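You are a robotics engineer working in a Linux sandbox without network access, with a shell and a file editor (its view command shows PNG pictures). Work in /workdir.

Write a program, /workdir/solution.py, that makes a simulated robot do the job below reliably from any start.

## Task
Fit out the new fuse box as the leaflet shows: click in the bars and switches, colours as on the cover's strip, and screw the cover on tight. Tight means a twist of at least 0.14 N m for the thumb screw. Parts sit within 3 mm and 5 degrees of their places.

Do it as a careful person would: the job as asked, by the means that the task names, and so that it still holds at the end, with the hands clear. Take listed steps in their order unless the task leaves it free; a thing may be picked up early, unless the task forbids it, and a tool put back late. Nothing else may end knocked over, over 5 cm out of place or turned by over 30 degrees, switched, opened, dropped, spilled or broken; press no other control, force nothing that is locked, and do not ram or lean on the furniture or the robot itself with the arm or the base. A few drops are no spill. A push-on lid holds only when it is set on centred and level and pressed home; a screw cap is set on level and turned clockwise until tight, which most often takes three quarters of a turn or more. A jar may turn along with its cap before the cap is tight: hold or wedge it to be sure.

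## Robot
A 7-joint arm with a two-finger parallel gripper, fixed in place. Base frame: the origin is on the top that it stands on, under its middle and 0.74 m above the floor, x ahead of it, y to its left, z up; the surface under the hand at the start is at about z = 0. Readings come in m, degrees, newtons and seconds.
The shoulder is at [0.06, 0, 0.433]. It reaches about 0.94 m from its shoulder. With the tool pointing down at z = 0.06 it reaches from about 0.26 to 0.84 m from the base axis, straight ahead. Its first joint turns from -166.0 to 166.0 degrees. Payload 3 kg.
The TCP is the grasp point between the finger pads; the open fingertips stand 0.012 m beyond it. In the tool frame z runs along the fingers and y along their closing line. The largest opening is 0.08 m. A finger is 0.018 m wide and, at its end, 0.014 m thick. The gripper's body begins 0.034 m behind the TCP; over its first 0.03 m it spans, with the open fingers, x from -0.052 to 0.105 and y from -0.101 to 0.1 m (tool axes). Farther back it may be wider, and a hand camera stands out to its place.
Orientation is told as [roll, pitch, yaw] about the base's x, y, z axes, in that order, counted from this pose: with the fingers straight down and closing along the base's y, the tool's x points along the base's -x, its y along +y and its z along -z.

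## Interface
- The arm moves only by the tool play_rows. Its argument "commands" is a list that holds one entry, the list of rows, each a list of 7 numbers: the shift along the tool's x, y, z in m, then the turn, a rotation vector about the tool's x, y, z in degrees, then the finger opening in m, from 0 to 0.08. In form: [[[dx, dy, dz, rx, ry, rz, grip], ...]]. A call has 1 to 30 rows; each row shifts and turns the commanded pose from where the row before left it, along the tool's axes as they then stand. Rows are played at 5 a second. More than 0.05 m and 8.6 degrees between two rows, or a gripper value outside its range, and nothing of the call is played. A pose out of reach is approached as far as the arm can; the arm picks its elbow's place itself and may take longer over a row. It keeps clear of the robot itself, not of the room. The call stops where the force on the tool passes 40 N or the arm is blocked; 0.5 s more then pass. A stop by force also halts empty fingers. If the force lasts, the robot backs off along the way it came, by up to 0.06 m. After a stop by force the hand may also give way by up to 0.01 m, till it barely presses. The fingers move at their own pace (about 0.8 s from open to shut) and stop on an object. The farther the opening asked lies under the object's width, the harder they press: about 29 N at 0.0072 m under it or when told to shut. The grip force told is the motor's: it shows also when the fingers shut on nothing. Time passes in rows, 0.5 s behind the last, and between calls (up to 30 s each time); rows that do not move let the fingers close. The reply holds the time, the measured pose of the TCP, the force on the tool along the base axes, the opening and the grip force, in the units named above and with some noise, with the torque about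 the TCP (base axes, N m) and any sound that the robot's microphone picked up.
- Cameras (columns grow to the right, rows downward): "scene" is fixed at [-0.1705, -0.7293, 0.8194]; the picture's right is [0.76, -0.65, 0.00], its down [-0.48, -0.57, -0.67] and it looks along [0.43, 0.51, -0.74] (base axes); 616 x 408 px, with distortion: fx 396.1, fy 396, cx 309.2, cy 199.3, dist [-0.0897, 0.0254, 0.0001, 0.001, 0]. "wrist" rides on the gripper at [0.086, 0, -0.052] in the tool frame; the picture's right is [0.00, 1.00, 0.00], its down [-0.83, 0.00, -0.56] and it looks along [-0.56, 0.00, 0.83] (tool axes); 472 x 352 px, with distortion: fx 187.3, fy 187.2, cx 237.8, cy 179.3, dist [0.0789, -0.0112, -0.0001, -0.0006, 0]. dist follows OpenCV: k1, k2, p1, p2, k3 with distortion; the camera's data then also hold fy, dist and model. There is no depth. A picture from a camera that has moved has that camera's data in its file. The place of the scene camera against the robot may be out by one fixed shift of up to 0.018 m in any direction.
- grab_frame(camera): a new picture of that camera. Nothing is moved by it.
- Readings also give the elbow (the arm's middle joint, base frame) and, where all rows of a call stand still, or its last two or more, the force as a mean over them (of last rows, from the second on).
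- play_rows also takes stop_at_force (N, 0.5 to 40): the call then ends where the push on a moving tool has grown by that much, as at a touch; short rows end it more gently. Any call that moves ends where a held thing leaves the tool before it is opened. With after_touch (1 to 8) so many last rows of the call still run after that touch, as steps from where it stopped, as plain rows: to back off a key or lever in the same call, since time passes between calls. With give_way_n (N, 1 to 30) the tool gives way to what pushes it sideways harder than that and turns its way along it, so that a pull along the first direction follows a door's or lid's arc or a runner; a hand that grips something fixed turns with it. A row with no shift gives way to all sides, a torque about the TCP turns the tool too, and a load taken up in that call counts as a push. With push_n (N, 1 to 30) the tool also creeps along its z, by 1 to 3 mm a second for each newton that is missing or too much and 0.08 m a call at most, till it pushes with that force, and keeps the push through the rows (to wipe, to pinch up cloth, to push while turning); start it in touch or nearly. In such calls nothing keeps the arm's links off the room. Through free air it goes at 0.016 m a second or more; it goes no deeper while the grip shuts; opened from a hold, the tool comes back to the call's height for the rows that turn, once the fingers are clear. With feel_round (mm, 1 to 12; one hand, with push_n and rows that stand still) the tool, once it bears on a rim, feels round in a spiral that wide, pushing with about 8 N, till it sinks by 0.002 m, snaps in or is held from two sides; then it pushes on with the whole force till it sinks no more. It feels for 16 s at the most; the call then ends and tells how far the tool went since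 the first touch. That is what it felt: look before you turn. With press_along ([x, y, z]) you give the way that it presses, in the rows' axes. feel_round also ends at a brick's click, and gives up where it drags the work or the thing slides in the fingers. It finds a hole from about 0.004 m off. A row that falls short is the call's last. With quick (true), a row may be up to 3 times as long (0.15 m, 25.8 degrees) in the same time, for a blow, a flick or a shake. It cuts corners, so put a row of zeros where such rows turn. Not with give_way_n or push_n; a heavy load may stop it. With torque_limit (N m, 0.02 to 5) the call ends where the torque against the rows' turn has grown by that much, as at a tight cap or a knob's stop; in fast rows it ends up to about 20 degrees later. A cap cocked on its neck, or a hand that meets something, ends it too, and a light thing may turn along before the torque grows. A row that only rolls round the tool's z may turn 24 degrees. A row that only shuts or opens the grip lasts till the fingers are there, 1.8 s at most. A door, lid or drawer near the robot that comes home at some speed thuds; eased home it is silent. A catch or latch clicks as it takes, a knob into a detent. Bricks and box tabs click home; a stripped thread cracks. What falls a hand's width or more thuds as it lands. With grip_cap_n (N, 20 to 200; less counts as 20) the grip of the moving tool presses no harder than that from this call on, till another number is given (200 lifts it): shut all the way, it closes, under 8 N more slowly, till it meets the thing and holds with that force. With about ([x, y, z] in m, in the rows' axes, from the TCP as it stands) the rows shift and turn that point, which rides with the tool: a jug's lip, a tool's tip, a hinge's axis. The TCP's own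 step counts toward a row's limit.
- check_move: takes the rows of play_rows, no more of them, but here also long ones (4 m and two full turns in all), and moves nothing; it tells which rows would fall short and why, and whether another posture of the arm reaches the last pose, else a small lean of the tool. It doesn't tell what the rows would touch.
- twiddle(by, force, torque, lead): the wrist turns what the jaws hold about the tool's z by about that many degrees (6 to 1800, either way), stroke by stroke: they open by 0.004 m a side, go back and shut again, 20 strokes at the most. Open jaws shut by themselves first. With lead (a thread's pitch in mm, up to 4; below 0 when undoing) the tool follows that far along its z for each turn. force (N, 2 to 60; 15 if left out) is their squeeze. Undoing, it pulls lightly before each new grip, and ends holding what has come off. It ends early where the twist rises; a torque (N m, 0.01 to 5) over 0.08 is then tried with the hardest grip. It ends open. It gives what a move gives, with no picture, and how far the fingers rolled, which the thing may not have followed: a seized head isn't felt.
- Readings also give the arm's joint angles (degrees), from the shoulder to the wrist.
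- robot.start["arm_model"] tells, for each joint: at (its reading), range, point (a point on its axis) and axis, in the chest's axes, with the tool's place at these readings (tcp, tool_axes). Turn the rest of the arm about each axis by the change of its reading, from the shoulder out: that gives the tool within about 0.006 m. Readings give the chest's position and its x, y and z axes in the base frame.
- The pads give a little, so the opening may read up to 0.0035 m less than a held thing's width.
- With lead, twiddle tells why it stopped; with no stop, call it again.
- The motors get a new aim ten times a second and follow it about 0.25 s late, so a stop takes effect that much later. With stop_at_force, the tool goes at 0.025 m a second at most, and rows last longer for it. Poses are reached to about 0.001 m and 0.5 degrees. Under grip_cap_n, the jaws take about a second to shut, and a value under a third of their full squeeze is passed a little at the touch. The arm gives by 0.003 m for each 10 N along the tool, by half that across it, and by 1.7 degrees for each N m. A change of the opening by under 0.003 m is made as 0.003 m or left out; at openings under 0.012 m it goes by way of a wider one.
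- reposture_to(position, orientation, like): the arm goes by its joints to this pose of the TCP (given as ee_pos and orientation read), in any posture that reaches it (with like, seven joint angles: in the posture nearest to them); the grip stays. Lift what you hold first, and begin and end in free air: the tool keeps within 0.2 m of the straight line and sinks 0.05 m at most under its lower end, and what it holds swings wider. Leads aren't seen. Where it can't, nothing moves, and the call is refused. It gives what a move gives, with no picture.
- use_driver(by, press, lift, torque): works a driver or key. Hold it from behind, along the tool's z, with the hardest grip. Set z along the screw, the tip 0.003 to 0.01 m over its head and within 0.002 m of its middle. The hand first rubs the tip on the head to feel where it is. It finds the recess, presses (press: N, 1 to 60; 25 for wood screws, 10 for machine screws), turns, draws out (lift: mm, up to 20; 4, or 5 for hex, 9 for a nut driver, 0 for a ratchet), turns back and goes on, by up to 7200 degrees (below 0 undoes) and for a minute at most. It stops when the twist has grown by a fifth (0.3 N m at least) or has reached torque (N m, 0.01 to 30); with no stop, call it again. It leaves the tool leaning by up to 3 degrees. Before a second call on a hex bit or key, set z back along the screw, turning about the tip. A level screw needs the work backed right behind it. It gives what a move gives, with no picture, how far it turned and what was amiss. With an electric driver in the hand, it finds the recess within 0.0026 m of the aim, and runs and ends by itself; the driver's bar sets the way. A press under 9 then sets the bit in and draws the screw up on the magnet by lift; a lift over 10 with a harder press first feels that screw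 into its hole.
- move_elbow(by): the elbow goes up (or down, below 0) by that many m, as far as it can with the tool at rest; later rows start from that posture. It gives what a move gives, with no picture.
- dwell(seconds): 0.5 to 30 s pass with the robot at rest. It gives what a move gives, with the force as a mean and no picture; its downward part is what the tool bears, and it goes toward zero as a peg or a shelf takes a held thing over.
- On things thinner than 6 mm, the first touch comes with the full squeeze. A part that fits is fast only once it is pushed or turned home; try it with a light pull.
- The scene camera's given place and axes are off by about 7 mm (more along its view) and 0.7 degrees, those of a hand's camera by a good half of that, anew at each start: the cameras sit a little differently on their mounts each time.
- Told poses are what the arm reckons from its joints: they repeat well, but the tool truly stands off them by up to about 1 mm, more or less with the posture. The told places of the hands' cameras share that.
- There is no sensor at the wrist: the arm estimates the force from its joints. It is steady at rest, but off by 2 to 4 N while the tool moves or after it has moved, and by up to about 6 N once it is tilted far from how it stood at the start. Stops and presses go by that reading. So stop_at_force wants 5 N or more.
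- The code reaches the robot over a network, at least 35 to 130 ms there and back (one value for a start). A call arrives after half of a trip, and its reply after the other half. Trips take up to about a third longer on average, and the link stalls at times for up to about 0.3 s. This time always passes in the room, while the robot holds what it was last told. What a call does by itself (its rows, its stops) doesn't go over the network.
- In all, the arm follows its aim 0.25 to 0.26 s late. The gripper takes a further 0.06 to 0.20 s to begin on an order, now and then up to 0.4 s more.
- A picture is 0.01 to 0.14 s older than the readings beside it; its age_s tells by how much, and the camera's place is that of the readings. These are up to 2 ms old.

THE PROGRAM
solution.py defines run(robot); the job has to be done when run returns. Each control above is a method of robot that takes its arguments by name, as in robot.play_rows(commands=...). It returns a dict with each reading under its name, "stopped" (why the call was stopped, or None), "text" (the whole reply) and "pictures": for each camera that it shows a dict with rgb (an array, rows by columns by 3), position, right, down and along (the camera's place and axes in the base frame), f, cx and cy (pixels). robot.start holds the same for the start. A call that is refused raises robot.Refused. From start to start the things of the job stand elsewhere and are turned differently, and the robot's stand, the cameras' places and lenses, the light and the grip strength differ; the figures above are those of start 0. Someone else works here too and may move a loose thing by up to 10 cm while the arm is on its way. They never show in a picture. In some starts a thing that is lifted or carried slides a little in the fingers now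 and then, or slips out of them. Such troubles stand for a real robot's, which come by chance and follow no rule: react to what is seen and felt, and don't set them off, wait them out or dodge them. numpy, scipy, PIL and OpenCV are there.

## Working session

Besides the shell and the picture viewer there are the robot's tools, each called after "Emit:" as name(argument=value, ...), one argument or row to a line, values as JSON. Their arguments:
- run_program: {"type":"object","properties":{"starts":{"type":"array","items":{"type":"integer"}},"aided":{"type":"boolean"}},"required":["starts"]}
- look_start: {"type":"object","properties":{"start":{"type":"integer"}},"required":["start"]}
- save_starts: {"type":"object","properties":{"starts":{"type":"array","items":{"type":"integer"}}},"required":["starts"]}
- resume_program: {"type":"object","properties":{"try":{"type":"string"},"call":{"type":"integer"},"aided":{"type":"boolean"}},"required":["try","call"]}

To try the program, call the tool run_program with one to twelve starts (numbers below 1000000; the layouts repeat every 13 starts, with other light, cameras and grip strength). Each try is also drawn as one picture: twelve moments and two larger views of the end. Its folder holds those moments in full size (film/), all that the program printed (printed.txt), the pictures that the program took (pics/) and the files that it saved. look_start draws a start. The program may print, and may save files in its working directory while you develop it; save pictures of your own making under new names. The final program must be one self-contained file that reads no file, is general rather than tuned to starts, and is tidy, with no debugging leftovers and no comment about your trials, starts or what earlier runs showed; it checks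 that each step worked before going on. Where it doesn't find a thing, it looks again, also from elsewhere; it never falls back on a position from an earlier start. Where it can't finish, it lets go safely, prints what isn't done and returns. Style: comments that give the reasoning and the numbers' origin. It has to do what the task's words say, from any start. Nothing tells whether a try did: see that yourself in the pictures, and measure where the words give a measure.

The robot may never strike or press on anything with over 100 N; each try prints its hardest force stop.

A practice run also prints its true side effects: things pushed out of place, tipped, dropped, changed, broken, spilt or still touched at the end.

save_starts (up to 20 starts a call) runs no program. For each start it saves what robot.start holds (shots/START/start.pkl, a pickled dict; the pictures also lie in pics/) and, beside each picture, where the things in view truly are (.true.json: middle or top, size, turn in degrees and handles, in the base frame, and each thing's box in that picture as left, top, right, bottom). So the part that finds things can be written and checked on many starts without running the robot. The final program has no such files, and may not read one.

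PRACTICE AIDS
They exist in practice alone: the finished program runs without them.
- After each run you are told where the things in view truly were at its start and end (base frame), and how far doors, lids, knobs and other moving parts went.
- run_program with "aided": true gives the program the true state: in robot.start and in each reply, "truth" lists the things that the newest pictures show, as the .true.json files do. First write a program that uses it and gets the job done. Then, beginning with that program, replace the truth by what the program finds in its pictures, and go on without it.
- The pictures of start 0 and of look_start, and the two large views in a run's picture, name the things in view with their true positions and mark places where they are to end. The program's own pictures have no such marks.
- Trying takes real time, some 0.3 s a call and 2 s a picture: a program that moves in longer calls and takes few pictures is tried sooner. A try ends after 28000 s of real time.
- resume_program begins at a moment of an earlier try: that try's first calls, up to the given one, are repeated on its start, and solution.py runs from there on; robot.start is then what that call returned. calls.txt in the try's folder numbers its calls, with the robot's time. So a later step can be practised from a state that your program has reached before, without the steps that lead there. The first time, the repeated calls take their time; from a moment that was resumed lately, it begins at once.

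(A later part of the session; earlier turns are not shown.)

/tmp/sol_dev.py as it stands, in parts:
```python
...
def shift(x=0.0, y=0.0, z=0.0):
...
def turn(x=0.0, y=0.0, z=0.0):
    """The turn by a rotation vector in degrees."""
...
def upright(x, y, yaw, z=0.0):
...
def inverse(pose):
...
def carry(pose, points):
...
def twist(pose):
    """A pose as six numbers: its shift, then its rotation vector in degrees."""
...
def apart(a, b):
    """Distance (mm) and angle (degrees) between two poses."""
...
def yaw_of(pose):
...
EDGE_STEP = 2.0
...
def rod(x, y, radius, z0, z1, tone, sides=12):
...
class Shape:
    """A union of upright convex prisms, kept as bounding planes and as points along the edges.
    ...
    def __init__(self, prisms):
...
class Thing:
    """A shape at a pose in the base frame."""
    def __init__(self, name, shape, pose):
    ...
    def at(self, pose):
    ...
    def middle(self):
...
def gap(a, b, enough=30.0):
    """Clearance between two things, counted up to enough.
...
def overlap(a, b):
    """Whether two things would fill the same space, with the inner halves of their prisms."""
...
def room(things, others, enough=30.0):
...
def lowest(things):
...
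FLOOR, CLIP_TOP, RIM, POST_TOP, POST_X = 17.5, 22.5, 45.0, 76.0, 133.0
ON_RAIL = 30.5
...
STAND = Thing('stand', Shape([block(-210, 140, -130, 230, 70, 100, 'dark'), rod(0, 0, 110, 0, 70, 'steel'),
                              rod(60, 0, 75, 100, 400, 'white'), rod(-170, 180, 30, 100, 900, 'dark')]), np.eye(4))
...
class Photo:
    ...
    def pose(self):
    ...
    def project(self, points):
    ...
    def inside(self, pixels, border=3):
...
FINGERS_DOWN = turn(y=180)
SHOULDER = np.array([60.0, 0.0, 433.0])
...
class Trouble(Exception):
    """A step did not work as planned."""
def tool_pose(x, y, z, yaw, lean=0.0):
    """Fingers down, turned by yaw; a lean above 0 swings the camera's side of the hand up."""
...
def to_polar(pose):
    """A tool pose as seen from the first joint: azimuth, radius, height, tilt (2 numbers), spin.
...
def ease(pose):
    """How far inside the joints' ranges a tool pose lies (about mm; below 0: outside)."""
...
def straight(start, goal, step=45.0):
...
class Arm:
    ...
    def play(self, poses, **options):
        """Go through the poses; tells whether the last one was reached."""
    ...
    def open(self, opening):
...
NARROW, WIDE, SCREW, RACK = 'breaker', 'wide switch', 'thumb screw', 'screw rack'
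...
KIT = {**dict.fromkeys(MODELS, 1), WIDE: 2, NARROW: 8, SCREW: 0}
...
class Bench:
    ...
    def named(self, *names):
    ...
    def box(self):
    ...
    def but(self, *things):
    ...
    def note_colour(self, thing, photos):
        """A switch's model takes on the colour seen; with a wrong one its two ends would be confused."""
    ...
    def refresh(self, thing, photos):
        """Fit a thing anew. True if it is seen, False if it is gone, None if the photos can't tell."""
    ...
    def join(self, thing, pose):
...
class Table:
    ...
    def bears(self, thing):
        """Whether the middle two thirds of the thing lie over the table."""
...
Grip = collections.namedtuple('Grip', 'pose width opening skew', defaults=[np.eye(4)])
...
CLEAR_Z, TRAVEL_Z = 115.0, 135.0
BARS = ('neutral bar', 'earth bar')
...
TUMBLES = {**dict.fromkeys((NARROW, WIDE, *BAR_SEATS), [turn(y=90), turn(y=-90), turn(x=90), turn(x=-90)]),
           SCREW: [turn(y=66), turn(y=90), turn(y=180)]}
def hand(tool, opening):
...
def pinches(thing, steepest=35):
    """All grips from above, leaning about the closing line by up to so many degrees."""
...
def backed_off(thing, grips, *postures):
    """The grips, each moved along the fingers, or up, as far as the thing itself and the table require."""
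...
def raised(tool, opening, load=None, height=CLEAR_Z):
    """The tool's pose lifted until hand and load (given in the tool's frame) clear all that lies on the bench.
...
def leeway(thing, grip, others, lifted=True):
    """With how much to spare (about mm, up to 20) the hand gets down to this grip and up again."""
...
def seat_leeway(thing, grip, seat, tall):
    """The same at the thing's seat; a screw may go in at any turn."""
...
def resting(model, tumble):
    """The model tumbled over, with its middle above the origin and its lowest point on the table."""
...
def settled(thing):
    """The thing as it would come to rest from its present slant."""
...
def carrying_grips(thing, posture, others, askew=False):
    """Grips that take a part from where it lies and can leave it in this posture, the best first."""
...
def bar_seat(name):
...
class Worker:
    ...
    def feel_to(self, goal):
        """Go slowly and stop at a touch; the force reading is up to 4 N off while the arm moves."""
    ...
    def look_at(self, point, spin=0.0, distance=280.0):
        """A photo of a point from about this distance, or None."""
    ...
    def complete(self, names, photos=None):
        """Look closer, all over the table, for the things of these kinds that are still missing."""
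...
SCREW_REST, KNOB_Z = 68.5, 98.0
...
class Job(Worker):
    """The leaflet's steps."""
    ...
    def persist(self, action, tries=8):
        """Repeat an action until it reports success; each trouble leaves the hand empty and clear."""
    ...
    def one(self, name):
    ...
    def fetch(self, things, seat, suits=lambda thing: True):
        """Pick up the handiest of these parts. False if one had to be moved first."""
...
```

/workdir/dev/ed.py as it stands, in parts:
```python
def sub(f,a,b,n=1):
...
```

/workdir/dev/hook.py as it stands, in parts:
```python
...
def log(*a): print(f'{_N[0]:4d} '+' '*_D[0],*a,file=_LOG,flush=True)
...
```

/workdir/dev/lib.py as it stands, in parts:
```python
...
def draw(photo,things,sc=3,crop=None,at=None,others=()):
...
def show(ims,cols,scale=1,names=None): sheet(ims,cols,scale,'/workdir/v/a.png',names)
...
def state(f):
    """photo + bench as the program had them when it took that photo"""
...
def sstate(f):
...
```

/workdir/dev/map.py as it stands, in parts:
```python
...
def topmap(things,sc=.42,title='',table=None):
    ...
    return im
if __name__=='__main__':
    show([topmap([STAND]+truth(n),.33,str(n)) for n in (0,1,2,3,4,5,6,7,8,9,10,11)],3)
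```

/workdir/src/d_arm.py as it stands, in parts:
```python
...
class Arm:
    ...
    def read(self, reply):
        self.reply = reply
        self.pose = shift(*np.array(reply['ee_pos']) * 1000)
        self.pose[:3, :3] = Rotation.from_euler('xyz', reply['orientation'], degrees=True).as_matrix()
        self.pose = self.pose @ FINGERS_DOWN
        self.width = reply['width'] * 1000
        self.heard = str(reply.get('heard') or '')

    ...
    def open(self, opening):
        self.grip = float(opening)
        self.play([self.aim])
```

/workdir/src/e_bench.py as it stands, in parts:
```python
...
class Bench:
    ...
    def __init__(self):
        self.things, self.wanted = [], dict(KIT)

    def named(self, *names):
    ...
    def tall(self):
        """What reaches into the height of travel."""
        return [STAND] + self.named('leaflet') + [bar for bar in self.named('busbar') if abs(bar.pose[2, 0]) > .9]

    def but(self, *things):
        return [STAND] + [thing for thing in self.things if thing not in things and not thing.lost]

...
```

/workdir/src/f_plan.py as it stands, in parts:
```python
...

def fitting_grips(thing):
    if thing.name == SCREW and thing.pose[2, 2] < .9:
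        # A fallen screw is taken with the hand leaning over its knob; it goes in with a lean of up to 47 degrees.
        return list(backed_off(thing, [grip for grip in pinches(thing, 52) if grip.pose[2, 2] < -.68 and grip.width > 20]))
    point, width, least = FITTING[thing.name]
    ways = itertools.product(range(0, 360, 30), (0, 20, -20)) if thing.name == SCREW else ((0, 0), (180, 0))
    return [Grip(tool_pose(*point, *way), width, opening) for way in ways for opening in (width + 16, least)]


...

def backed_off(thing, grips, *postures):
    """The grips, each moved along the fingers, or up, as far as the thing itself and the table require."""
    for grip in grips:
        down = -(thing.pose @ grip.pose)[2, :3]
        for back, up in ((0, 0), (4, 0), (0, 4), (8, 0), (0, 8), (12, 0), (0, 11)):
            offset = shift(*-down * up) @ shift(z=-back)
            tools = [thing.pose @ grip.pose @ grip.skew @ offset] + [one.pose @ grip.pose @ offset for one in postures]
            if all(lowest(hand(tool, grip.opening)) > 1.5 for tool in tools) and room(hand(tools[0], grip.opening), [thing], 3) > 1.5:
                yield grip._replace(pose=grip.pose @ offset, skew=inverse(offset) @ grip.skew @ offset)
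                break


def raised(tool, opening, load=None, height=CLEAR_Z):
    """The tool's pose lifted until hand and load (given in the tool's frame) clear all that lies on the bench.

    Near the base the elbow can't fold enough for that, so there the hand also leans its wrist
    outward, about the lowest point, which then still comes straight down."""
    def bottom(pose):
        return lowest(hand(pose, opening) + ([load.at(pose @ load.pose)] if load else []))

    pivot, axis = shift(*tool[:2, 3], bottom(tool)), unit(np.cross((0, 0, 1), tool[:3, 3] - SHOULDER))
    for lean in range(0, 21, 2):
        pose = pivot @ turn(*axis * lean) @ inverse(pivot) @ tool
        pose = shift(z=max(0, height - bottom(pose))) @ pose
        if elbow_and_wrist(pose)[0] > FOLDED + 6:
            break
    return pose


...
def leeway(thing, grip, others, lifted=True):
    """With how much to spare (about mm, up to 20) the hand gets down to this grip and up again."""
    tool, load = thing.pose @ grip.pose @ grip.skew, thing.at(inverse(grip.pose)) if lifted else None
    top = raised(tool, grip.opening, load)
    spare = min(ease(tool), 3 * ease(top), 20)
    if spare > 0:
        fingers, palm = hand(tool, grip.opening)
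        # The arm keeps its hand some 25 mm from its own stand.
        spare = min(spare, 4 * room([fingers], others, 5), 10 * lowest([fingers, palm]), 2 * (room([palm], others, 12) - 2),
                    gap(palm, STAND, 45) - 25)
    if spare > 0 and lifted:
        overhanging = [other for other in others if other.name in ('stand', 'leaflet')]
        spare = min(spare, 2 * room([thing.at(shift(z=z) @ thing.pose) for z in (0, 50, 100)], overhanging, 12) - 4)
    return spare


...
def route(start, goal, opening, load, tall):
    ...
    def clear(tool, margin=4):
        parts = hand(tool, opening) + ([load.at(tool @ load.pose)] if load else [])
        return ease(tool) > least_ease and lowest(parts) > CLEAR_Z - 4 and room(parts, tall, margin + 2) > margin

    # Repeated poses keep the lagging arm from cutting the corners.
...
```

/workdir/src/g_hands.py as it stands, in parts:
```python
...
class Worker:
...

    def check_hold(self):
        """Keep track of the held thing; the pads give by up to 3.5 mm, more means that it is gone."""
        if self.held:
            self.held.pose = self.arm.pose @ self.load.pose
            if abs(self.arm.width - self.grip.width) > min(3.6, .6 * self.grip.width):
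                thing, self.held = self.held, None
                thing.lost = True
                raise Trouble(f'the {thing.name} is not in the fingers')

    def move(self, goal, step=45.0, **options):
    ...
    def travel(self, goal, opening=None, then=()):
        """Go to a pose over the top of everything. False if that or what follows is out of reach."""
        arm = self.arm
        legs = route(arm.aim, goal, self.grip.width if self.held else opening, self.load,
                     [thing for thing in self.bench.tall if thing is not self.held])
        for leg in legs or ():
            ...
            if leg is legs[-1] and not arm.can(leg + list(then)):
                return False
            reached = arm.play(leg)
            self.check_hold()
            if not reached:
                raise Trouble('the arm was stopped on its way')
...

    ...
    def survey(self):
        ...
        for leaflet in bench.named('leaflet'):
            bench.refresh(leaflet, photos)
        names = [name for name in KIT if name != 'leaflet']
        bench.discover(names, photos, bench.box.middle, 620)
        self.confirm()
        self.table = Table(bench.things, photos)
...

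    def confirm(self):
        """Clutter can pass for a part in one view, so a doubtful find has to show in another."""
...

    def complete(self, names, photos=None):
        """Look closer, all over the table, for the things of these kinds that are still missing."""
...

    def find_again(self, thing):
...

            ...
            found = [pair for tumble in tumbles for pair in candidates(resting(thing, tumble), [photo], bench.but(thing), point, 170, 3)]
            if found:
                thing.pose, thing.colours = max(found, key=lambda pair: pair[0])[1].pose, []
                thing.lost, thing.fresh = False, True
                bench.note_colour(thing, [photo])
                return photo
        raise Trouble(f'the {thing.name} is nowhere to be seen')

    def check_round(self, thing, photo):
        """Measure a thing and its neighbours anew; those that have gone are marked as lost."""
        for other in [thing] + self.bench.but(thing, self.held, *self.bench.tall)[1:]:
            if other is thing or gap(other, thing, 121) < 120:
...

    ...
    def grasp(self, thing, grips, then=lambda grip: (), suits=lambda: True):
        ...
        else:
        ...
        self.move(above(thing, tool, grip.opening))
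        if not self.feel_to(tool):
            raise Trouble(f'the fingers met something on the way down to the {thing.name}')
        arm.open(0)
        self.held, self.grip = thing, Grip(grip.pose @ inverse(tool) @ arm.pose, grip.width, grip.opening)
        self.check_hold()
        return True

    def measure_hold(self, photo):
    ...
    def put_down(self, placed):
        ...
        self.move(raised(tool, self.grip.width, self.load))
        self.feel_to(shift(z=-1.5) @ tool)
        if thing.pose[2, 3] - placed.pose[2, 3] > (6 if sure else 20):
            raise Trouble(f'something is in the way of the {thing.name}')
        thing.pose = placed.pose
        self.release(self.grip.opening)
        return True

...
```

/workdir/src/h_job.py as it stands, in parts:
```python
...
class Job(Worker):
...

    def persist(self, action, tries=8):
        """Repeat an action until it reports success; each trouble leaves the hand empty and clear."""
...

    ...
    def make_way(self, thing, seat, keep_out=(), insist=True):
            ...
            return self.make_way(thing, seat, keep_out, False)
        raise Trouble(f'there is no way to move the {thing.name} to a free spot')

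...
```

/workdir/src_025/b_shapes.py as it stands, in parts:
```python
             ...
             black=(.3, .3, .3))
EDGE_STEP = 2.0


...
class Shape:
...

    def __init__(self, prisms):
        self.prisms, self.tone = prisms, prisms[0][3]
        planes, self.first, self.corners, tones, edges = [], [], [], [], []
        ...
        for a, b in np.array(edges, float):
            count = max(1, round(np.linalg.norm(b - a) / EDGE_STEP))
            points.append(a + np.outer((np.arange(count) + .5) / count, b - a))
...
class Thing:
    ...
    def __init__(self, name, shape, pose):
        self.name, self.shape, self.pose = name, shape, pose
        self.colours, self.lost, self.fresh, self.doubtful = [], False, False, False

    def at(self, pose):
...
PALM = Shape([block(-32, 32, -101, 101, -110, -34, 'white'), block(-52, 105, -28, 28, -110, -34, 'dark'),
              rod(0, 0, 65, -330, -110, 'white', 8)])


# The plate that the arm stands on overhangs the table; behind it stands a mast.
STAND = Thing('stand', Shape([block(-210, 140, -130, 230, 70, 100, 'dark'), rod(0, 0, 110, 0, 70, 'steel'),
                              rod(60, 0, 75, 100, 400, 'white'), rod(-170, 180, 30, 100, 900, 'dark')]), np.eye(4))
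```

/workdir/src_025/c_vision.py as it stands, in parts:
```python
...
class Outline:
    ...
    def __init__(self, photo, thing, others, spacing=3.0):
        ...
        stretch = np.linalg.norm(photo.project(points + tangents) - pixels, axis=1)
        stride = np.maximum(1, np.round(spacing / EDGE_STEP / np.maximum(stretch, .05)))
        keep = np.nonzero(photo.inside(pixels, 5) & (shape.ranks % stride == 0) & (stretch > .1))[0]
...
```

View /workdir/runs/027_start45/film/11_1017s.png

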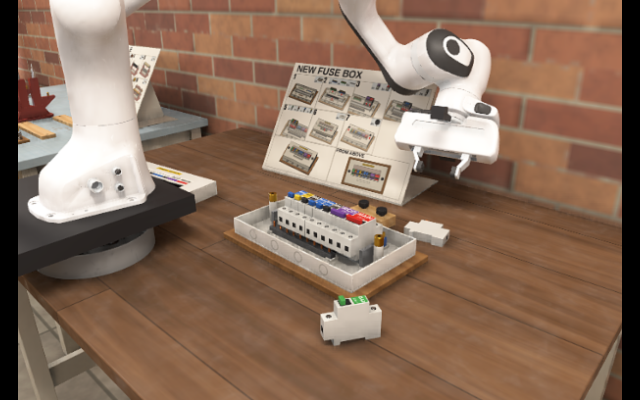

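```bash
cd /workdir; grep -n "TROUBLE\|=== step\|SHORT" runs/027_start39/log.txt | cut -c1-200| head -40; dev/lh 027_start39 470 558 200 | head -70
```

```text
1:   0  === step 0 clock 0.0 cpu 0
83: 166  === step 1 clock 303.6 cpu 169
91: 179  === step 2 clock 320.1 cpu 169
161: 284    SHORT [ 455.   123.1   48.3  108.9 -111.8   29.3] [ 450.   123.5   47.   109.  -111.5   29.1] [11.1, 38.1, 10.6, 132.7, -60.9, 40.1, -10.7] clock: 521.2 ee_pos: [0.45, 0.1235, 0.047] orien
162: 287    SHORT [ 450.   123.5  129.9  109.  -111.5   29.1] [ 454.3  123.9  132.2  109.  -111.5   29.2] [7.8, 23.7, 15.4, 139.0, -51.3, 44.7, -20.4] clock: 524.9 ee_pos: [0.4543, 0.1239, 0.1322] ori
171: 295  === step 3 clock 535.6 cpu 189
181: 305    TROUBLE the neutral bar is not in the fingers
261: 402  === step 4 clock 720.1 cpu 197
284: 430  === step 5 clock 777.4 cpu 198
305: 454  === step 6 clock 814.7 cpu 200
314: 466    TROUBLE the wide switch is not in the fingers
366: 544  === step 7 clock 978.5 cpu 229
375: 556    TROUBLE the wide switch is not in the fingers
384: 562    TROUBLE there is no way to move the wide switch to a free spot
390: 563    TROUBLE there is no way to move the wide switch to a free spot
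396: 564    TROUBLE there is no way to move the wide switch to a free spot
402: 565    TROUBLE there is no way to move the wide switch to a free spot
408: 566    TROUBLE there is no way to move the wide switch to a free spot
414: 567    TROUBLE there is no way to move the wide switch to a free spot
420: 568    TROUBLE there is no way to move the wide switch to a free spot
 480 untwist [-47, 6, -15, 152, 6, 20, -4] -> [-60, 6, -3, 152, 2, 20, -1]
 486 untwist [-46, 7, 30, 152, -10, 21, -88] -> [-15, 6, 1, 152, -0, 20, -95]
 492 untwist [-52, 15, -24, 140, 15, 26, -104] -> [-77, 14, -1, 140, 0, 25, -94]
 495 fit_switch [red,2,90.00]
 495 NO REACH
 495 make_way wide switch@[158 -178 17 -4 89 4] [363 33 30 0 0 -92 ]
 495 set_aside wide switch@[158 -178 17 -4 89 4] [363 33 30 0 0 -92 ] []
 498 untwist [-33, 24, -0, 125, -30, 74, -19] -> [-19, 25, -15, 125, -25, 72, -24]
 503 > {'saf': 9} [221 -171 23 ] F [-1, 3, 2] w 59 
 504 grip [-5 -0 62 0 -40 0 ] w 44 q [-15, 42, -11, 145, -27, 39, -4]
 504 put_down wide switch@[222 -294 0 0 0 -152 ]
 506 untwist [-18, 25, -16, 125, -24, 71, -24] -> [-18, 25, -16, 125, -24, 71, -24]
 508 untwist [23, 35, -66, 146, -10, 33, 118] -> [36, 62, -71, 144, 37, 39, 84]
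 511 hold True 0.63 [-5 -0 62 0 -40 0 ]
 513 > {'saf': 9} [226 -291 62] F [-0, 0, 2] w 44 STOP touch
 516 fit_switch [red,2,90.00]
 518 untwist [34, 62, -67, 143, 38, 37, 85] -> [34, 62, -67, 143, 38, 37, 85]
 520 untwist [-37, 12, -20, 151, 14, 17, -99] -> [-59, 11, -1, 152, 0, 16, -89]
 525 > {'saf': 9} [224 -293 58] F [0, 0, 1] w 61 
 526 grip [-2 -0 58 -0 0 179] w 44 q [-60, 31, 0, 158, 0, -10, -89]
 526 bring [90 0 30 0 0 0 ] -2 23
 529 untwist [-21, 8, 26, 152, -11, 20, -72] -> [5, 7, 1, 152, -1, 20, -79]
 532 hold True 0 [-2 0 58 0 -0 -180 ]
 534 > {'saf': 9} [365 36 112] F [0, 1, -0] w 44 
 535 hold True 0.93 [-2 0 58 0 -0 -180 ]
 536 > {'saf': 9} [365 36 98] F [-0, 0, -1] w 44 
 538 > {'saf': 9} [365 34 96] F [-0, 0, -1] w 44 
 541 > {'push_n': 26} [365 34 88] F [-6, -2, 23] w 44 HEARD snap 
 542 clicked [90 0 30 -0 -0 0]
 544 === step 7 clock 978 cpu 229
 545 fit_switch [purple,2,54.00]
 548 untwist [-4, 22, -32, 147, 41, 18, 14] -> [-38, 17, -4, 150, 6, 12, 39]
 553 > {'saf': 9} [359 -300 59] F [-0, 0, 2] w 60 
 554 grip [-2 0 59 0 0 0] w 44 q [-42, 34, -0, 144, 10, 1, 36]
 554 bring [54 0 30 0 0 0 ] -2 23
 556 > {} [479 -45 193] F [-0, -0, 0] w 9 STOP the held thing left the tool HEARD thud 
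 556 TROUBLE the wide switch is not in the fingers
 557 find_again wide switch@[478 -48 134 -0 -0 -91 ]
```

```bash
cd /workdir/dev; cat > t40.py <<'E'
from lib import *
from map import topmap
run='/workdir/runs/027_start39/'
b0,tb=sstate(run+'s07.pkl')
f=sorted(glob.glob(run+'/p0*.pkl'))[-1];ph,b=state(f);print(f)
for t in b.things: print(t.name,twist(t.pose).round(1),t.lost)
w=b.named(WIDE)[0]; w.pose=upright(468,-103,-99)
im=topmap([STAND]+b.things,.6,'39',tb)
th=[t for t in b.things if not t.lost and t.name!='leaflet' and ph.inside(ph.project(carry(t.pose,t.shape.points[::20]))).any()]
show([im,draw(ph,th,sc=1.8)],2)
E
python t40.py; ../dev/lh 027_start39 557 563 200
```

```text
/workdir/runs/027_start39/p0562.pkl
box [366.  122.1   0.1  -0.    0.  -91.1] False
cover [181.2 469.7  -0.    0.    0.  -80.3] False
leaflet [ 512.  -105.4    0.    47.2  -46.   -79.5] False
screw rack [ 444.4 -262.4   -0.     0.     0.    95.4] False
wide switch [478.7 -48.4 134.7  -0.2  -0.3 -91. ] True
breaker [ 289.2 -533.1   -0.    -0.     0.   -78.2] False
breaker [ 438.6 -461.3   -0.     0.    -0.  -108.1] False
breaker [ 101.8 -344.4   -0.     0.     0.   -75. ] False
breaker [ 193.1 -444.8   -0.    -0.     0.   -84.4] False
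breaker [ 147.8 -393.8   -0.    -0.     0.   -93.5] False
breaker [ 168.7 -533.7   -0.     0.    -0.  -107.6] False
breaker [ 355.9 -353.8   -0.     0.    -0.   -79.3] False
thumb screw [ 446.4 -286.7    8.    -0.     0.    92.2] False
thumb screw [ 441.9 -237.4    8.    -0.     0.    94.9] False
 557 find_again wide switch@[478 -48 134 -0 -0 -91 ]
 562 fit_switch [purple,2,54.00]
 562 NO REACH
 562 make_way wide switch@[468 -102 0 0 0 -99] [365 68 30 0 0 -91]
 562 set_aside wide switch@[468 -102 0 0 0 -99] [365 68 30 0 0 -91] []
 562 TROUBLE there is no way to move the wide switch to a free spot
 563 fit_switch [purple,2,54.00]
 563 NO REACH
 563 make_way wide switch@[468 -102 0 0 0 -99] [365 68 30 0 0 -91]
 563 set_aside wide switch@[468 -102 0 0 0 -99] [365 68 30 0 0 -91] []
 563 TROUBLE there is no way to move the wide switch to a free spot
```

View /workdir/v/a.png

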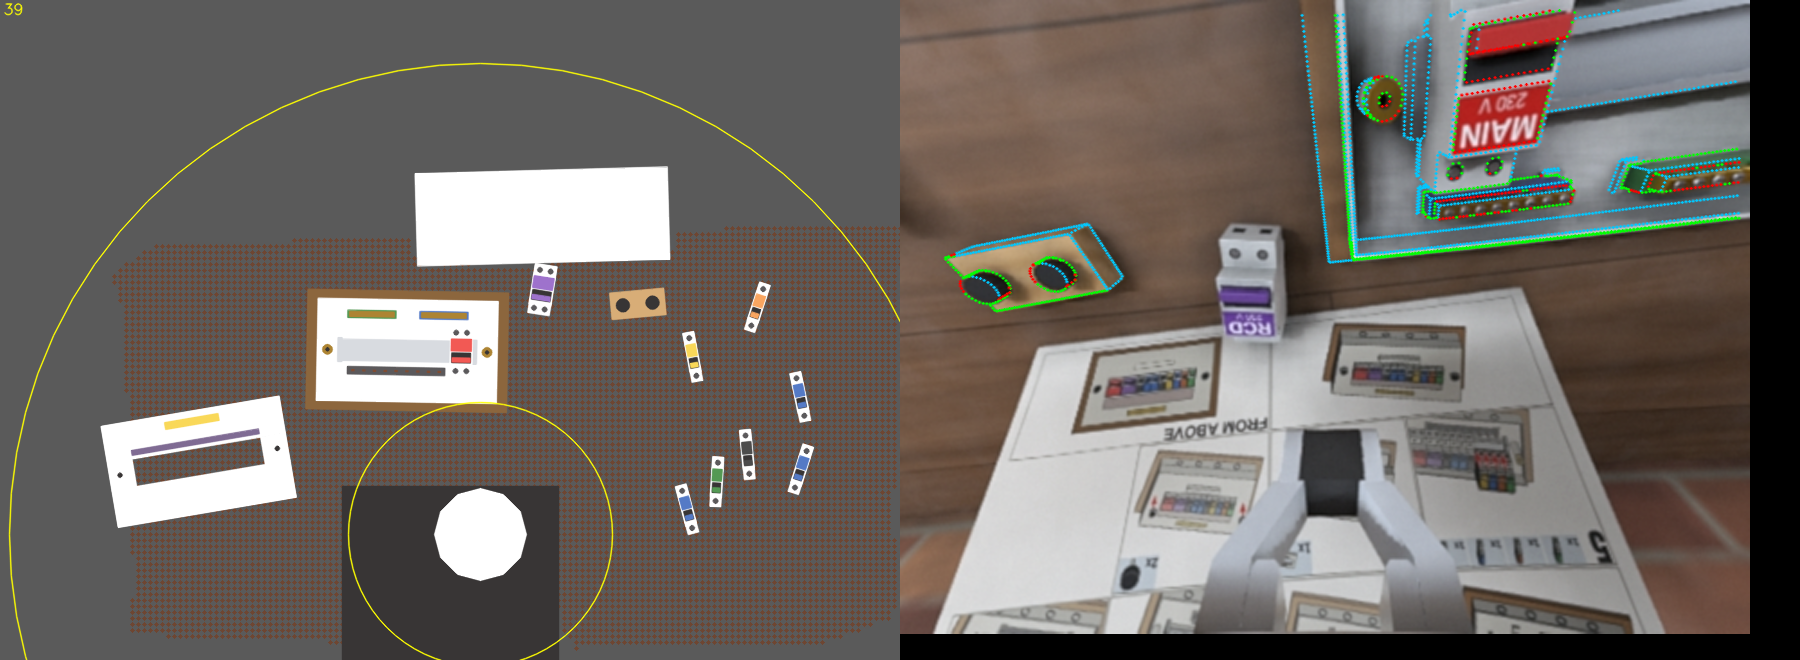

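```bash
cd /workdir; for r in runs/02[1-7]_*; do awk -v r=$(basename $r) '/ grip \[/{g=$1} /left the tool/{print r, $1-g, $0}' $r/log.txt | sed -E 's/ +/ /g; s/STOP the held.*(one|tool)//' | cut -c1-140; done; echo; grep -h "found " runs/02[5-7]_*/log.txt | sed -E 's/ +/ /g' | grep -v "box@\|cover@" | cut -c1-100 | head -60
```

```text
025_start33 1 184 > play_ro {'stop_at_force': 30} [264.9 310.8 70.4] F [-0.8, -1.8, -0.4] w 0.0 STOP stopped in row 16: the held thing left 
025_start33 3 232 > play_ro {} [481.7 289.9 132.8] F [0.3, 0.0, 0.2] w 0.0 STOP stopped in row 4: the held thing left the tool; the commande
025_start37 3 346 > play_ro {} [735. 291.6 171.6] F [0.3, 1.7, 0.9] w 11.9 STOP stopped in row 7: the held thing left the tool; the commande
025_start37 3 625 > play_ro {} [-122.1 411.1 157.5] F [-1.3, 3.5, -0.2] w 0.0 STOP stopped in row 4: the held thing left the tool; the comma
025_start37 3 824 > play_ro {} [418.7 -6.2 157.1] F [-1.1, 0.7, 1.6] w 0.0 STOP stopped in row 5: the held thing left the tool; the commande
027_start39 1 305 > play_ro {} [414.1 332.5 158.7] F [-1.0, 0.2, 0.4] w 0.0 STOP stopped in row 5: the held thing left the tool; the command
027_start39 2 466 > play_ro {} [ 394.8 -253.6 193.2] F [-1.4, -1.3, 0.4] w 3.6 STOP stopped in row 4: the held thing left the tool; the comm
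027_start39 2 556 > play_ro {} [479.2 -45.6 193.8] F [-0.1, -0.1, 0.1] w 9.6 STOP stopped in row 7: the held thing left the tool; the comman
027_start45 1 106 > play_ro {} [ 345. -392.6 164.7] F [0.6, 0.0, 0.1] w 0.0 STOP stopped in row 4: the held thing left the tool; the command
027_start45 1 529 > play_ro {} [ 460.2 -432.1 173.2] F [0.9, 1.9, 0.9] w 0.0 STOP stopped in row 4: the held thing left the tool; the comman
027_start48 1 316 > play_ro {} [487.4 321. 144.8] F [0.2, -0.7, 3.1] w 0.0 STOP stopped in row 4: the held thing left the tool; the commande
027_start49 1 138 > play_ro {} [421.6 -16. 142.4] F [-0.9, -0.1, 0.3] w 0.0 STOP stopped in row 4: the held thing left the tool; the command
027_start49 1 156 > play_ro {} [425.1 -5.4 141.3] F [0.4, 0.3, -0.6] w 0.0 STOP stopped in row 4: the held thing left the tool; the commande

 150 found wide switch@[ 334.7 119.8 -0. 0. -0. -136.2]
 237 found neutral bar@[483.3 280.7 6. 69.6 -68.8 -68.8]
 336 found wide switch@[ 181.5 -195.2 -0. 0. -0. -87.5]
 351 found breaker@[779.7 354. 8.8 3. -90. 3. ]
 524 found breaker@[174.7 418.1 8.8 41.4 -82.9 41.4]
 312 found neutral bar@[ 414.8 333.8 6. 16.3 -118.9 -118.9]
 495 found wide switch@[ 158.2 -178.4 17.8 -4.5 89.9 4.5]
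 562 found wide switch@[ 468.4 -102.1 -0. 0. -0. -99.3]
 112 found wide switch@[ 346.7 -392.4 0. -0. 0. -89.5]
 129 found wide switch@[ 356.1 -422.3 0. -0. 0. -87.9]
 535 found breaker@[ 476.1 -436.1 8.8 -58.2 -75.7 -58.2]
 322 found busbar@[565.2 337. -0. -0. -0. 114.6]
 146 found busbar@[438.3 -58.8 -0. -0. 0. 103.2]
 170 found busbar@[436.6 -31.8 6. 80.3 -48.4 -48.4]
 200 found busbar@[ 163.3 265. 6. 24.7 -113.7 -113.7]awk: fatal: cannot open file `runs/026_start2/log.txt' for reading: No such file or directory
```

```bash
cd /workdir; rm -rf src_027; cp -r src src_027; cat dev/ed.py; cd dev; cat > e_.py <<'E'
from ed import *
sub('d',"self.width = reply['width'] * 1000","self.width = min(max(reply['width'] * 1000, 0.0), 80.0)")
sub('b',"def __init__(self, prisms):","def __init__(self, prisms, step=2.0):")
sub('b',"self.prisms, self.tone = prisms, prisms[0][3]","self.prisms, self.tone, self.step = prisms, prisms[0][3], step")
sub('b',"round(np.linalg.norm(b - a) / EDGE_STEP)","round(np.linalg.norm(b - a) / step)")
sub('b',"EDGE_STEP = 2.0\n","")
sub('c',"spacing / EDGE_STEP /","spacing / shape.step /")
sub('b',"""        self.colours, self.lost, self.fresh, self.doubtful = [], False, False, False
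""","""        self.lost = self.fresh = self.doubtful = False
        # The colours seen on it, and the tool's poses at which it could not be taken.
        self.colours, self.snags = [], []
""")
sub('b',"""              rod(0, 0, 65, -330, -110, 'white', 8)])

""","""              rod(0, 0, 65, -330, -110, 'white', 8)])
# The housing of the joint before the last, along its axis; the forearm meets it at either end.
WRIST = Shape([rod(0, 0, 60, -130, 130, 'white', 8)], 10)
# The room's wall, counted from the foot of the leaflet, which stands some 200 before it and up to 8 degrees askew.
WALL = Shape([(np.array([(0, 190), (side * 900, 64), (side * 900, 600), (0, 600)], float)[::side], 0, 900, 'copper')
              for side in (-1, 1)], 100)
""")
sub('e',"""        self.things, self.wanted = [], dict(KIT)
""","""        self.things, self.wanted, self.fixtures = [], dict(KIT), [STAND]
""")
sub('e',"return [STAND] + self.named('leaflet') +","return self.fixtures + self.named('leaflet') +")
sub('e',"return [STAND] + [thing for thing in self.things if","return [thing for thing in self.fixtures + self.things if")
sub('f',"""def fitting_grips(thing):""",'''def wrist_room(tool, others, enough):
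    """The wrist's clearance from what is high enough to meet it. It lies 88 to the shoulder's side of the hand."""
    x, y, _ = carry(inverse(tool), SHOULDER)
    wrist = Thing('wrist', WRIST, tool @ turn(z=math.degrees(math.atan2(y, x))) @ shift(88, 0, -207) @ turn(x=90))
    return room([wrist], [other for other in others if other.name in ('leaflet', 'wall')], enough)


def fitting_grips(thing):''')
between('f',"def backed_off(","def raised(",'''def backed_off(thing, grips, *postures):
    """The grips, each moved along the fingers, or up, as far as the thing itself and the table require."""
    def bites(grip):
        # Both pads have to reach at least 3 mm on to the thing.
        x, y, z = carry(inverse(grip.pose), thing.shape.points).T
        between = y[(abs(x) < 8) & (z < 9) & (abs(y) < grip.opening / 2)]
        return len(between) and np.ptp(between) > grip.width - 2

    for grip in grips:
        down = -(thing.pose @ grip.pose)[2, :3]
        for back, up in ((0, 0), (2, 0), (4, 0), (0, 4), (6, 0), (8, 0), (0, 8), (12, 0), (0, 11)):
            offset = shift(*-down * up) @ shift(z=-back)
            moved = grip._replace(pose=grip.pose @ offset, skew=inverse(offset) @ grip.skew @ offset)
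            tools = [thing.pose @ moved.pose @ moved.skew] + [one.pose @ moved.pose for one in postures]
            if all(lowest(hand(tool, grip.opening)) > 1.5 for tool in tools) and room(hand(tools[0], grip.opening), [thing], 3) > 1.5:
                if bites(moved):
                    yield moved
                break


''')
sub('f',"""    spare = min(ease(tool), 3 * ease(top), 20)
""","""    spare = -1 if any(max(apart(tool, snag)) < 11 for snag in thing.snags) else min(ease(tool), 3 * ease(top), 20)
""")
sub('f',"""                    gap(palm, STAND, 45) - 25)
""","""                    gap(palm, STAND, 45) - 25, 2 * wrist_room(tool, others, 10))
""")
sub('f',"""        overhanging = [other for other in others if other.name in ('stand', 'leaflet')]
        spare = min(spare, 2 * room([thing.at(shift(z=z) @ thing.pose) for z in (0, 50, 100)], overhanging, 12) - 4)
""","""        # Nothing under the stand's plate can be lifted.
        spare = min(spare, 2 * room([thing.at(shift(z=z) @ thing.pose) for z in (30, 65)], [STAND], 12) - 4)
""")
sub('f',"""        return ease(tool) > least_ease and lowest(parts) > CLEAR_Z - 4 and room(parts, tall, margin + 2) > margin
""","""        return (ease(tool) > least_ease and lowest(parts) > CLEAR_Z - 4 and room(parts, tall, margin + 2) > margin
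                and wrist_room(tool, tall, 2) > 0)
""")
sub('g',"""            if abs(self.arm.width - self.grip.width) > min(3.6, .6 * self.grip.width):
                thing, self.held = self.held, None
                thing.lost = True
                raise Trouble(f'the {thing.name} is not in the fingers')
""","""            if not self.holds(self.grip):
                thing = self.held
                self.arm.play([self.arm.aim] * 4)
                # Fingers that don't shut in that time still hold it, by other faces.
                thing.lost, self.held = True, thing if self.arm.width > .5 else None
                self.grip = self.grip._replace(width=self.arm.width, opening=min(self.arm.width + 14, 80))
                raise Trouble(f'the {thing.name} has slipped')
""")
sub('g','''    def check_hold(self):
        """Keep track of the held thing; the pads give by up to 3.5 mm, more means that it is gone."""
''','''    def holds(self, grip):
        """Whether the opening is that of the grip; the pads give by up to 3.5 mm."""
        return abs(self.arm.width - grip.width) < min(3.6, .6 * grip.width)

    def check_hold(self):
        """Keep track of the held thing."""
''')
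sub('g',"""            bench.refresh(leaflet, photos)
""","""            bench.refresh(leaflet, photos)
        back = next((leaflet.pose for leaflet in bench.named('leaflet')), bench.box.pose @ shift(y=220))
        bench.fixtures = [STAND, Thing('wall', WALL, upright(*back[:2, 3], yaw_of(back)))]
""")
between('g',"    def confirm(self):","    def complete(",'''    def shows_again(self, thing):
        """Clutter can pass for a part in one view, so a doubtful find has to show in another."""
        photos = (self.look_at(thing.middle, spin, 240) for spin in (45, 135))
        return any(photo and self.bench.refresh(thing, [photo]) for photo in photos)

    def confirm(self):
        for thing in [thing for thing in self.bench.things if thing.doubtful]:
            if not self.shows_again(thing):
                self.bench.things.remove(thing)
            thing.doubtful = False

''')
sub('g',"""            if found:
                thing.pose, thing.colours = max(found, key=lambda pair: pair[0])[1].pose, []
                thing.lost, thing.fresh = False, True
                bench.note_colour(thing, [photo])
                return photo
""","""            for strength, seen in sorted(found, key=lambda pair: -pair[0])[:1]:
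                thing.pose, thing.colours = seen.pose, []
                bench.note_colour(thing, [photo])
                if strength > 2.5 or self.shows_again(thing):
                    thing.lost, thing.fresh = False, True
                    return photo
""")
sub('g',"self.bench.but(thing, self.held, *self.bench.tall)[1:]:","self.bench.but(thing, self.held, *self.bench.tall):")
sub('g',"""                break
        else:
            return False
        self.check_round""","""                break
            thing.snags.append(tool)
        else:
            return False
        self.check_round""")
sub('g',"""        if not self.feel_to(tool):
            raise Trouble(f'the fingers met something on the way down to the {thing.name}')
        arm.open(0)
        self.held, self.grip = thing, Grip(grip.pose @ inverse(tool) @ arm.pose, grip.width, grip.opening)
        self.check_hold()
        return True
""","""        if self.feel_to(tool):
            arm.open(0)
        if not self.holds(grip):
            arm.open(grip.opening)
            thing.snags.append(tool)
            thing.lost = True
            raise Trouble(f'the fingers do not get round the {thing.name}')
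        self.held, self.grip = thing, Grip(grip.pose @ inverse(tool) @ arm.pose, grip.width, grip.opening)
        return True
""")
E
python e_.py; grep -n "EDGE_STEP" ../src/*.py *.py | head
```

```text
def sub(f,a,b,n=1):
    f='/workdir/'+(f if '/' in f else {'a':'src/a_geom.py','b':'src/b_shapes.py','c':'src/c_vision.py','d':'src/d_arm.py','e':'src/e_bench.py','f':'src/f_plan.py','g':'src/g_hands.py','h':'src/h_job.py'}[f])
    s=open(f).read();assert s.count(a)>=1,(f,a);open(f,'w').write(s.replace(a,b) if n==0 else s.replace(a,b,n))
def between(f,a,b,new):
    f='/workdir/'+(f if '/' in f else {'a':'src/a_geom.py','b':'src/b_shapes.py','c':'src/c_vision.py','d':'src/d_arm.py','e':'src/e_bench.py','f':'src/f_plan.py','g':'src/g_hands.py','h':'src/h_job.py'}[f])
    s=open(f).read();i=s.index(a);j=s.index(b,i) if b else len(s);open(f,'w').write(s[:i]+new+s[j:])
e_.py:5:sub('b',"round(np.linalg.norm(b - a) / EDGE_STEP)","round(np.linalg.norm(b - a) / step)")
e_.py:6:sub('b',"EDGE_STEP = 2.0\n","")
e_.py:7:sub('c',"spacing / EDGE_STEP /","spacing / shape.step /")
```

```bash
cd /workdir/dev; cat > e_.py <<'E'
from ed import *
sub('g',"""        if self.feel_to(tool):
            arm.open(0)
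        if not self.holds(grip):
""","""        if not (self.feel_to(tool) and arm.open(0) and self.holds(grip)):
""")
sub('d',"""        self.grip = float(opening)
        self.play([self.aim])
""","""        self.grip = float(opening)
        return self.play([self.aim])
""")
sub('g',"""        self.feel_to(shift(z=-1.5) @ tool)
        if thing.pose[2, 3] - placed.pose[2, 3] > (6 if sure else 20):
            raise Trouble(f'something is in the way of the {thing.name}')
        thing.pose = placed.pose
""","""        self.feel_to(shift(z=-1.5 if sure else -8) @ tool)
        if sure and thing.pose[2, 3] - placed.pose[2, 3] > 6:
            raise Trouble(f'something is in the way of the {thing.name}')
        thing.pose, thing.lost = placed.pose, thing.lost or not sure
""")
sub('h',"def persist(self, action, tries=8):","def persist(self, action, tries=14):")
sub('h',"""        raise Trouble(f'there is no way to move the {thing.name} to a free spot')""","""        thing.lost, thing.snags = True, []
        raise Trouble(f'there is no way to move the {thing.name} to a free spot')""")
E
python e_.py
cat > ideal.py <<'E'
"""ideal-world recovery test: ideal.py first_seed count [kinds]"""
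from lib import *
import lib
from map import topmap
class FakeArm:
    def __init__(s): s.aim=s.pose=tool_pose(420,0,250,0);s.grip=s.width=0.;s.job=None;s.want=0
    def play(s,poses,**o):
        ok=all(ease(p)>-6 for p in poses);s.aim=s.pose=poses[-1];s.width=s.grip or s.want
        return ok
    def can(s,poses): return all(ease(p)>-1 for p in poses)
    def go(s,goal,step=45,**o): return s.play(straight(s.aim,goal))
    def untwist(s): pass
    def open(s,o): s.grip=s.width=float(o);return True
class Ideal(Job):
    def __init__(s,bench,table):
        s.arm,s.bench,s.table=FakeArm(),bench,table;s.held=s.grip=None;s.slots,s.done=[],[];s.log=[]
    def photo(s): return None
    def holds(s,g): return True
    def measure_hold(s,p): return True
    def check_round(s,t,p): pass
    def find_again(s,t):
        if t.lost and s.log[-2:]==['lost']*2: raise Fatal('stuck')
        if t.lost: s.log.append('lost')
        t.lost=False
        if t.name==SCREW and abs(t.pose[2,2]-math.cos(math.radians(115)))<.02: t.pose=shift(*t.middle[:2])@settled(t).pose
    def put_down(s,placed):
        t=s.held;r=Job.put_down(s,placed);s.log.append(f'{t.name[:4]}>{twist(placed.pose).round(0)}' if r else 'noput')
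        if r: s.find_again(t)
        return r
    def drag(s,t,leg): s.log.append(f'drag {t.name}');Job.drag(s,t,leg)
class Fatal(Exception): pass
RUNS=[r for r in sorted(glob.glob('/workdir/runs/02[57]_*')) if len(glob.glob(r+'/s*.pkl'))>18]
def add_wall(b):
    back=next((l.pose for l in b.named('leaflet')),b.box.pose@shift(y=220))
    b.fixtures=[STAND,Thing('wall',WALL,upright(*back[:2,3],yaw_of(back)))]
def case(seed,kinds=None):
    g=np.random.default_rng(seed);run=RUNS[g.integers(len(RUNS))]
    kind=g.choice(kinds or ['bar','bar','busbar','wide','narrow','narrow','narrow','screw'])
    step={'bar':g.integers(3,5),'busbar':5,'wide':g.integers(6,8),'narrow':g.integers(8,16),'screw':g.choice([17,19]),'cover':16}[kind]
    b,tb=sstate(run+f'/s{step:02d}.pkl');add_wall(b)
    names={'bar':[BARS[step-3]] if step<5 else [],'busbar':['busbar'],'wide':[WIDE],'narrow':[NARROW],'screw':[SCREW],'cover':['cover']}[kind]
    c=b.named(*names);t=c[g.integers(len(c))]
    for _ in range(500):
        a,e=to_polar(shift(*t.middle)@FINGERS_DOWN),to_polar(shift(*b.box.middle)@FINGERS_DOWN)
        f=g.choice([0,g.random()]);az=np.radians(a[0]+(e[0]-a[0])*f);r=np.clip(a[1],420,720)*(1-f)+np.clip(e[1],420,720)*f if f else a[1]
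        xy=SHOULDER[:2]+r*np.array([np.cos(az),np.sin(az)])+g.normal(0,g.choice([20,20,70]),2)
        tum=[np.eye(4)]*(kind!='screw')+TUMBLES.get(t.name,[]);tum=tum[g.integers(len(tum))]
        new=upright(*xy,g.uniform(0,360) if kind!='cover' else yaw_of(t.pose)+g.normal(0,15))@resting(t,tum).pose
        m=t.at(new)
        if room([m],b.but(t),3)>.5 and not any(overlap(m,o) for o in b.but(t)) and tb.bears(m) and not any(carry(inverse(l.pose),m.middle)[2]<0 and abs(carry(inverse(l.pose),m.middle)[0])<210 for l in b.named('leaflet')): break
    t.pose=new
    seat=shift(g.choice([-133,133]),0,SCREW_REST) if kind=='screw' else shift(z=RIM) if kind=='cover' else shift(g.uniform(-99,90),0,ON_RAIL) if kind in('wide','narrow') else bar_seat(t.name)
    return run,b,tb,t,seat
def attempt(seed,kinds=None):
    run,b,tb,t,seat=case(seed,kinds);j=Ideal(b,tb);p0=twist(t.pose).round(0);t0=time.process_time();ok='ok'
    try: j.persist(lambda:j.fetch([t],seat))
    except (Trouble,Fatal) as e: ok='FAIL '+str(e)
    return ok,f'{seed} {run[-2:]} {t.name} {p0} cpu {time.process_time()-t0:.0f} {ok} '+' '.join(j.log),len(j.log)
if __name__=='__main__':
    a,n=int(sys.argv[1]),int(sys.argv[2]);bad=0
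    for seed in range(a,a+n):
        ok,line,k=attempt(seed,sys.argv[3:] or None);bad+=ok!='ok'
        if ok!='ok' or k>3: print(line[:230],flush=True)
    print('failed',bad,'of',n)
E
export OMP_NUM_THREADS=1; (timeout 550 python ideal.py 0 60 > /tmp/i0.txt 2>&1 &  timeout 550 python ideal.py 60 60 > /tmp/i1.txt 2>&1; wait); cat /tmp/i0.txt /tmp/i1.txt
```

```text
15 48 breaker [454. 195.   9.  16.  89. -16.] cpu 5 ok brea>[457. 376.   9. -23.  88.  23.] brea>[484. 428.  41.  90.   4.   4.] brea>[370. 448.   9. -73.  67.  73.] brea>[367. 483.   0.   0.   0. -25.]
38 33 wide switch [452. -38.  18.  47.  81. -47.] cpu 9 FAIL stuck lost lost
46 36 thumb screw [ 475.   94.    2.   96.    3. -148.] cpu 13 FAIL stuck lost lost
51 34 thumb screw [ 416. -107.    2.  -84.   21.  130.] cpu 12 FAIL stuck lost lost
failed 3 of 60
66 48 thumb screw [ 477. -139.    2.  -54.   50.   83.] cpu 7 FAIL stuck lost lost
74 30 thumb screw [486.  91.  11.   7.  90.  -7.] cpu 14 FAIL stuck lost lost
82 44 thumb screw [ 472. -320.   29.   54.  172.   -0.] cpu 2 FAIL stuck lost lost
98 34 thumb screw [480. -16.   2. -18.  64.  27.] cpu 9 FAIL stuck lost lost
101 34 thumb screw [ 528. -339.   29.  -17.  179.    0.] cpu 1 FAIL stuck lost lost
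110 40 thumb screw [510. -35.  11.  98.  45. -98.] cpu 13 FAIL stuck lost lost
117 28 thumb screw [570.  40.   2. -37.  58.  58.] cpu 11 FAIL stuck lost lost
118 35 thumb screw [482. 220.   2. -54.  50.  83.] cpu 10 FAIL stuck lost lost
119 35 thumb screw [498. 158.  11. -37.  84.  37.] cpu 10 FAIL stuck lost lost
failed 9 of 60
```

```bash
cd /workdir/dev; cat > t41.py <<'E'
from ideal import *
ims=[]
for a in sys.argv[1:]:
    seed,*k=a.split(',');run,b,tb,t,seat=case(int(seed),k or None)
    im=topmap([STAND]+b.things,1.2,'',None);c=((800-t.middle[1])*1.2,(950-t.middle[0])*1.2)
    im=cv2.getRectSubPix(im,(400,330),(float(c[0]),float(c[1])));cv2.circle(im,(200,165),45,(0,0,255),1);cv2.putText(im,a,(3,14),0,.5,(0,255,255));ims.append(im)
show(ims,4)
E
python t41.py 38 46 51 66 74 82 98 101 110 117 118 119
```

```text
(no output)
```

View /workdir/v/a.png

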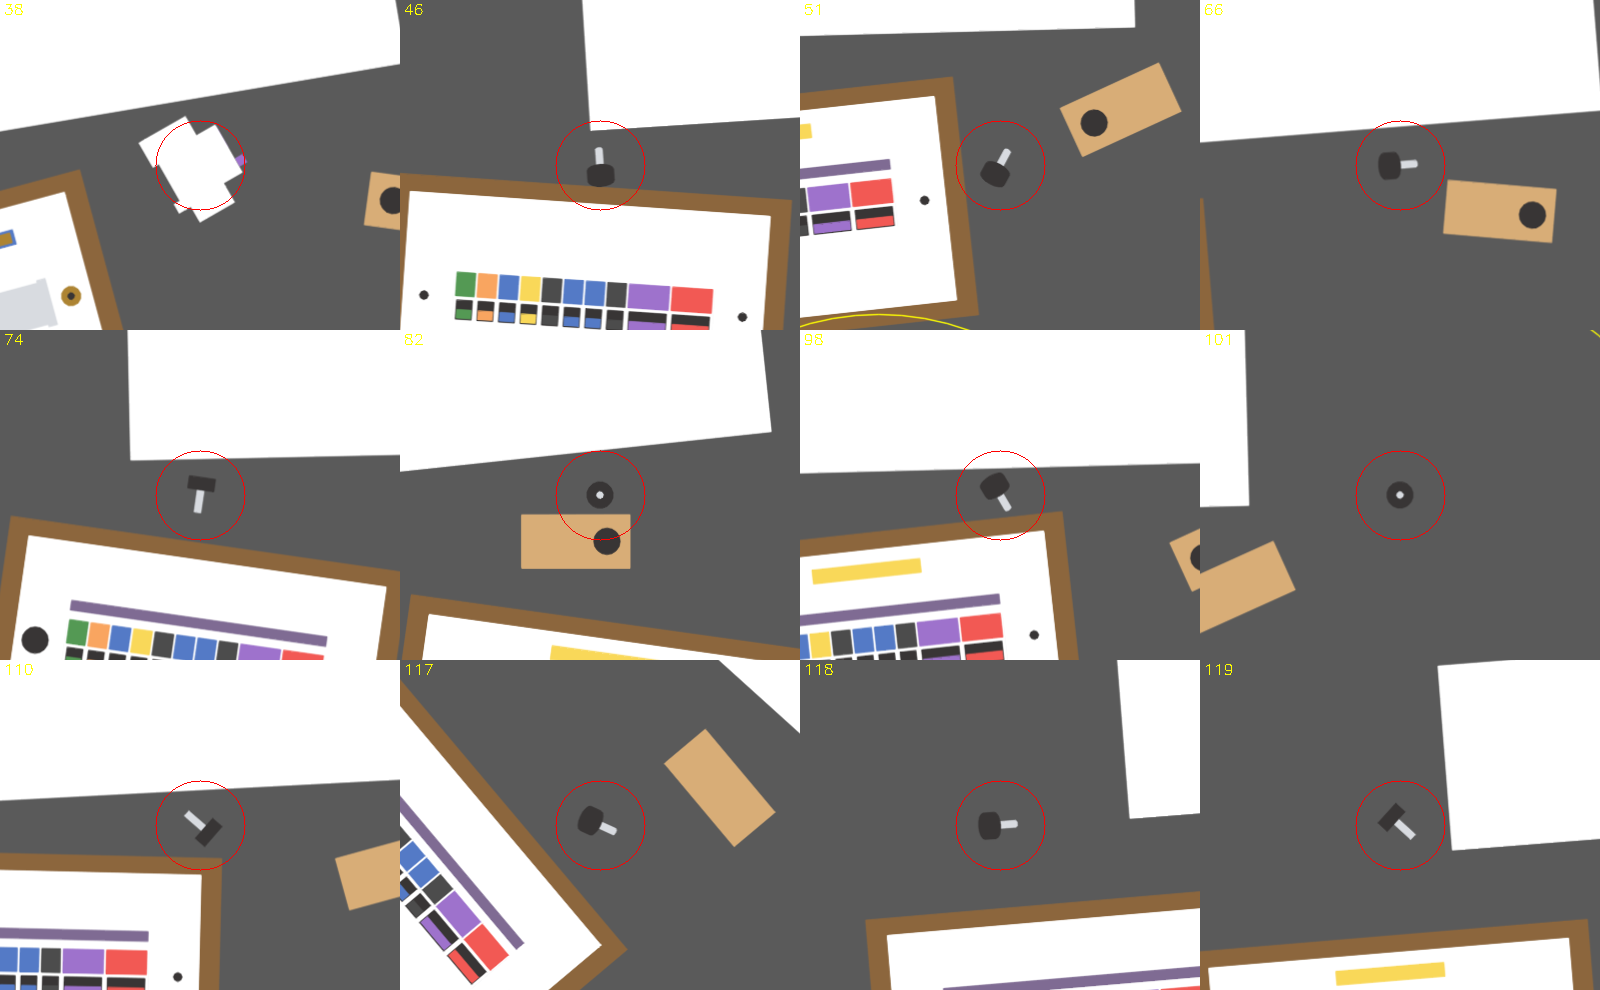

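```bash
cd /workdir/dev; cat > t42.py <<'E'
from ideal import *
for a in sys.argv[1:]:
    seed,*k=a.split(',');run,b,tb,t,seat=case(int(seed),k or None);place=b.box.pose@seat;oth=b.but(t)
    fg=fitting_grips(t);print(a,'pinches',len(pinches(t,52)),'fitting',len(fg),'lee',sorted([round(leeway(t,g,oth)) for g in fg])[-3:],'seat',sorted(round(seat_leeway(t,g,place,b.tall)) for g in fg)[-3:])
    for tum in TUMBLES[t.name]+[turn(y=115)]:
        po=resting(t,tum);gs=carrying_grips(t,po,oth);print('   carry',len(gs),'backed',len(list(backed_off(t,pinches(t,52),po))))
E
python t42.py 118 117 101 119 51
```

```text
118 pinches 84 fitting 9 lee [-37, -23, -21] seat [20, 20, 20]
   carry 0 backed 37
   carry 0 backed 27
   carry 0 backed 0
   carry 0 backed 15
117 pinches 84 fitting 9 lee [-61, -57, -56] seat [20, 20, 20]
   carry 0 backed 37
   carry 0 backed 27
   carry 0 backed 0
   carry 0 backed 15
101 pinches 84 fitting 0 lee [] seat []
   carry 0 backed 0
   carry 0 backed 0
   carry 17 backed 54
   carry 0 backed 12
119 pinches 84 fitting 2 lee [-281, -263] seat [20, 20]
   carry 0 backed 31
   carry 0 backed 63
   carry 0 backed 0
   carry 0 backed 45
51 pinches 84 fitting 9 lee [-89, -44, -44] seat [20, 20, 20]
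   carry 0 backed 37
   carry 0 backed 27
   carry 0 backed 0
   carry 0 backed 15
```

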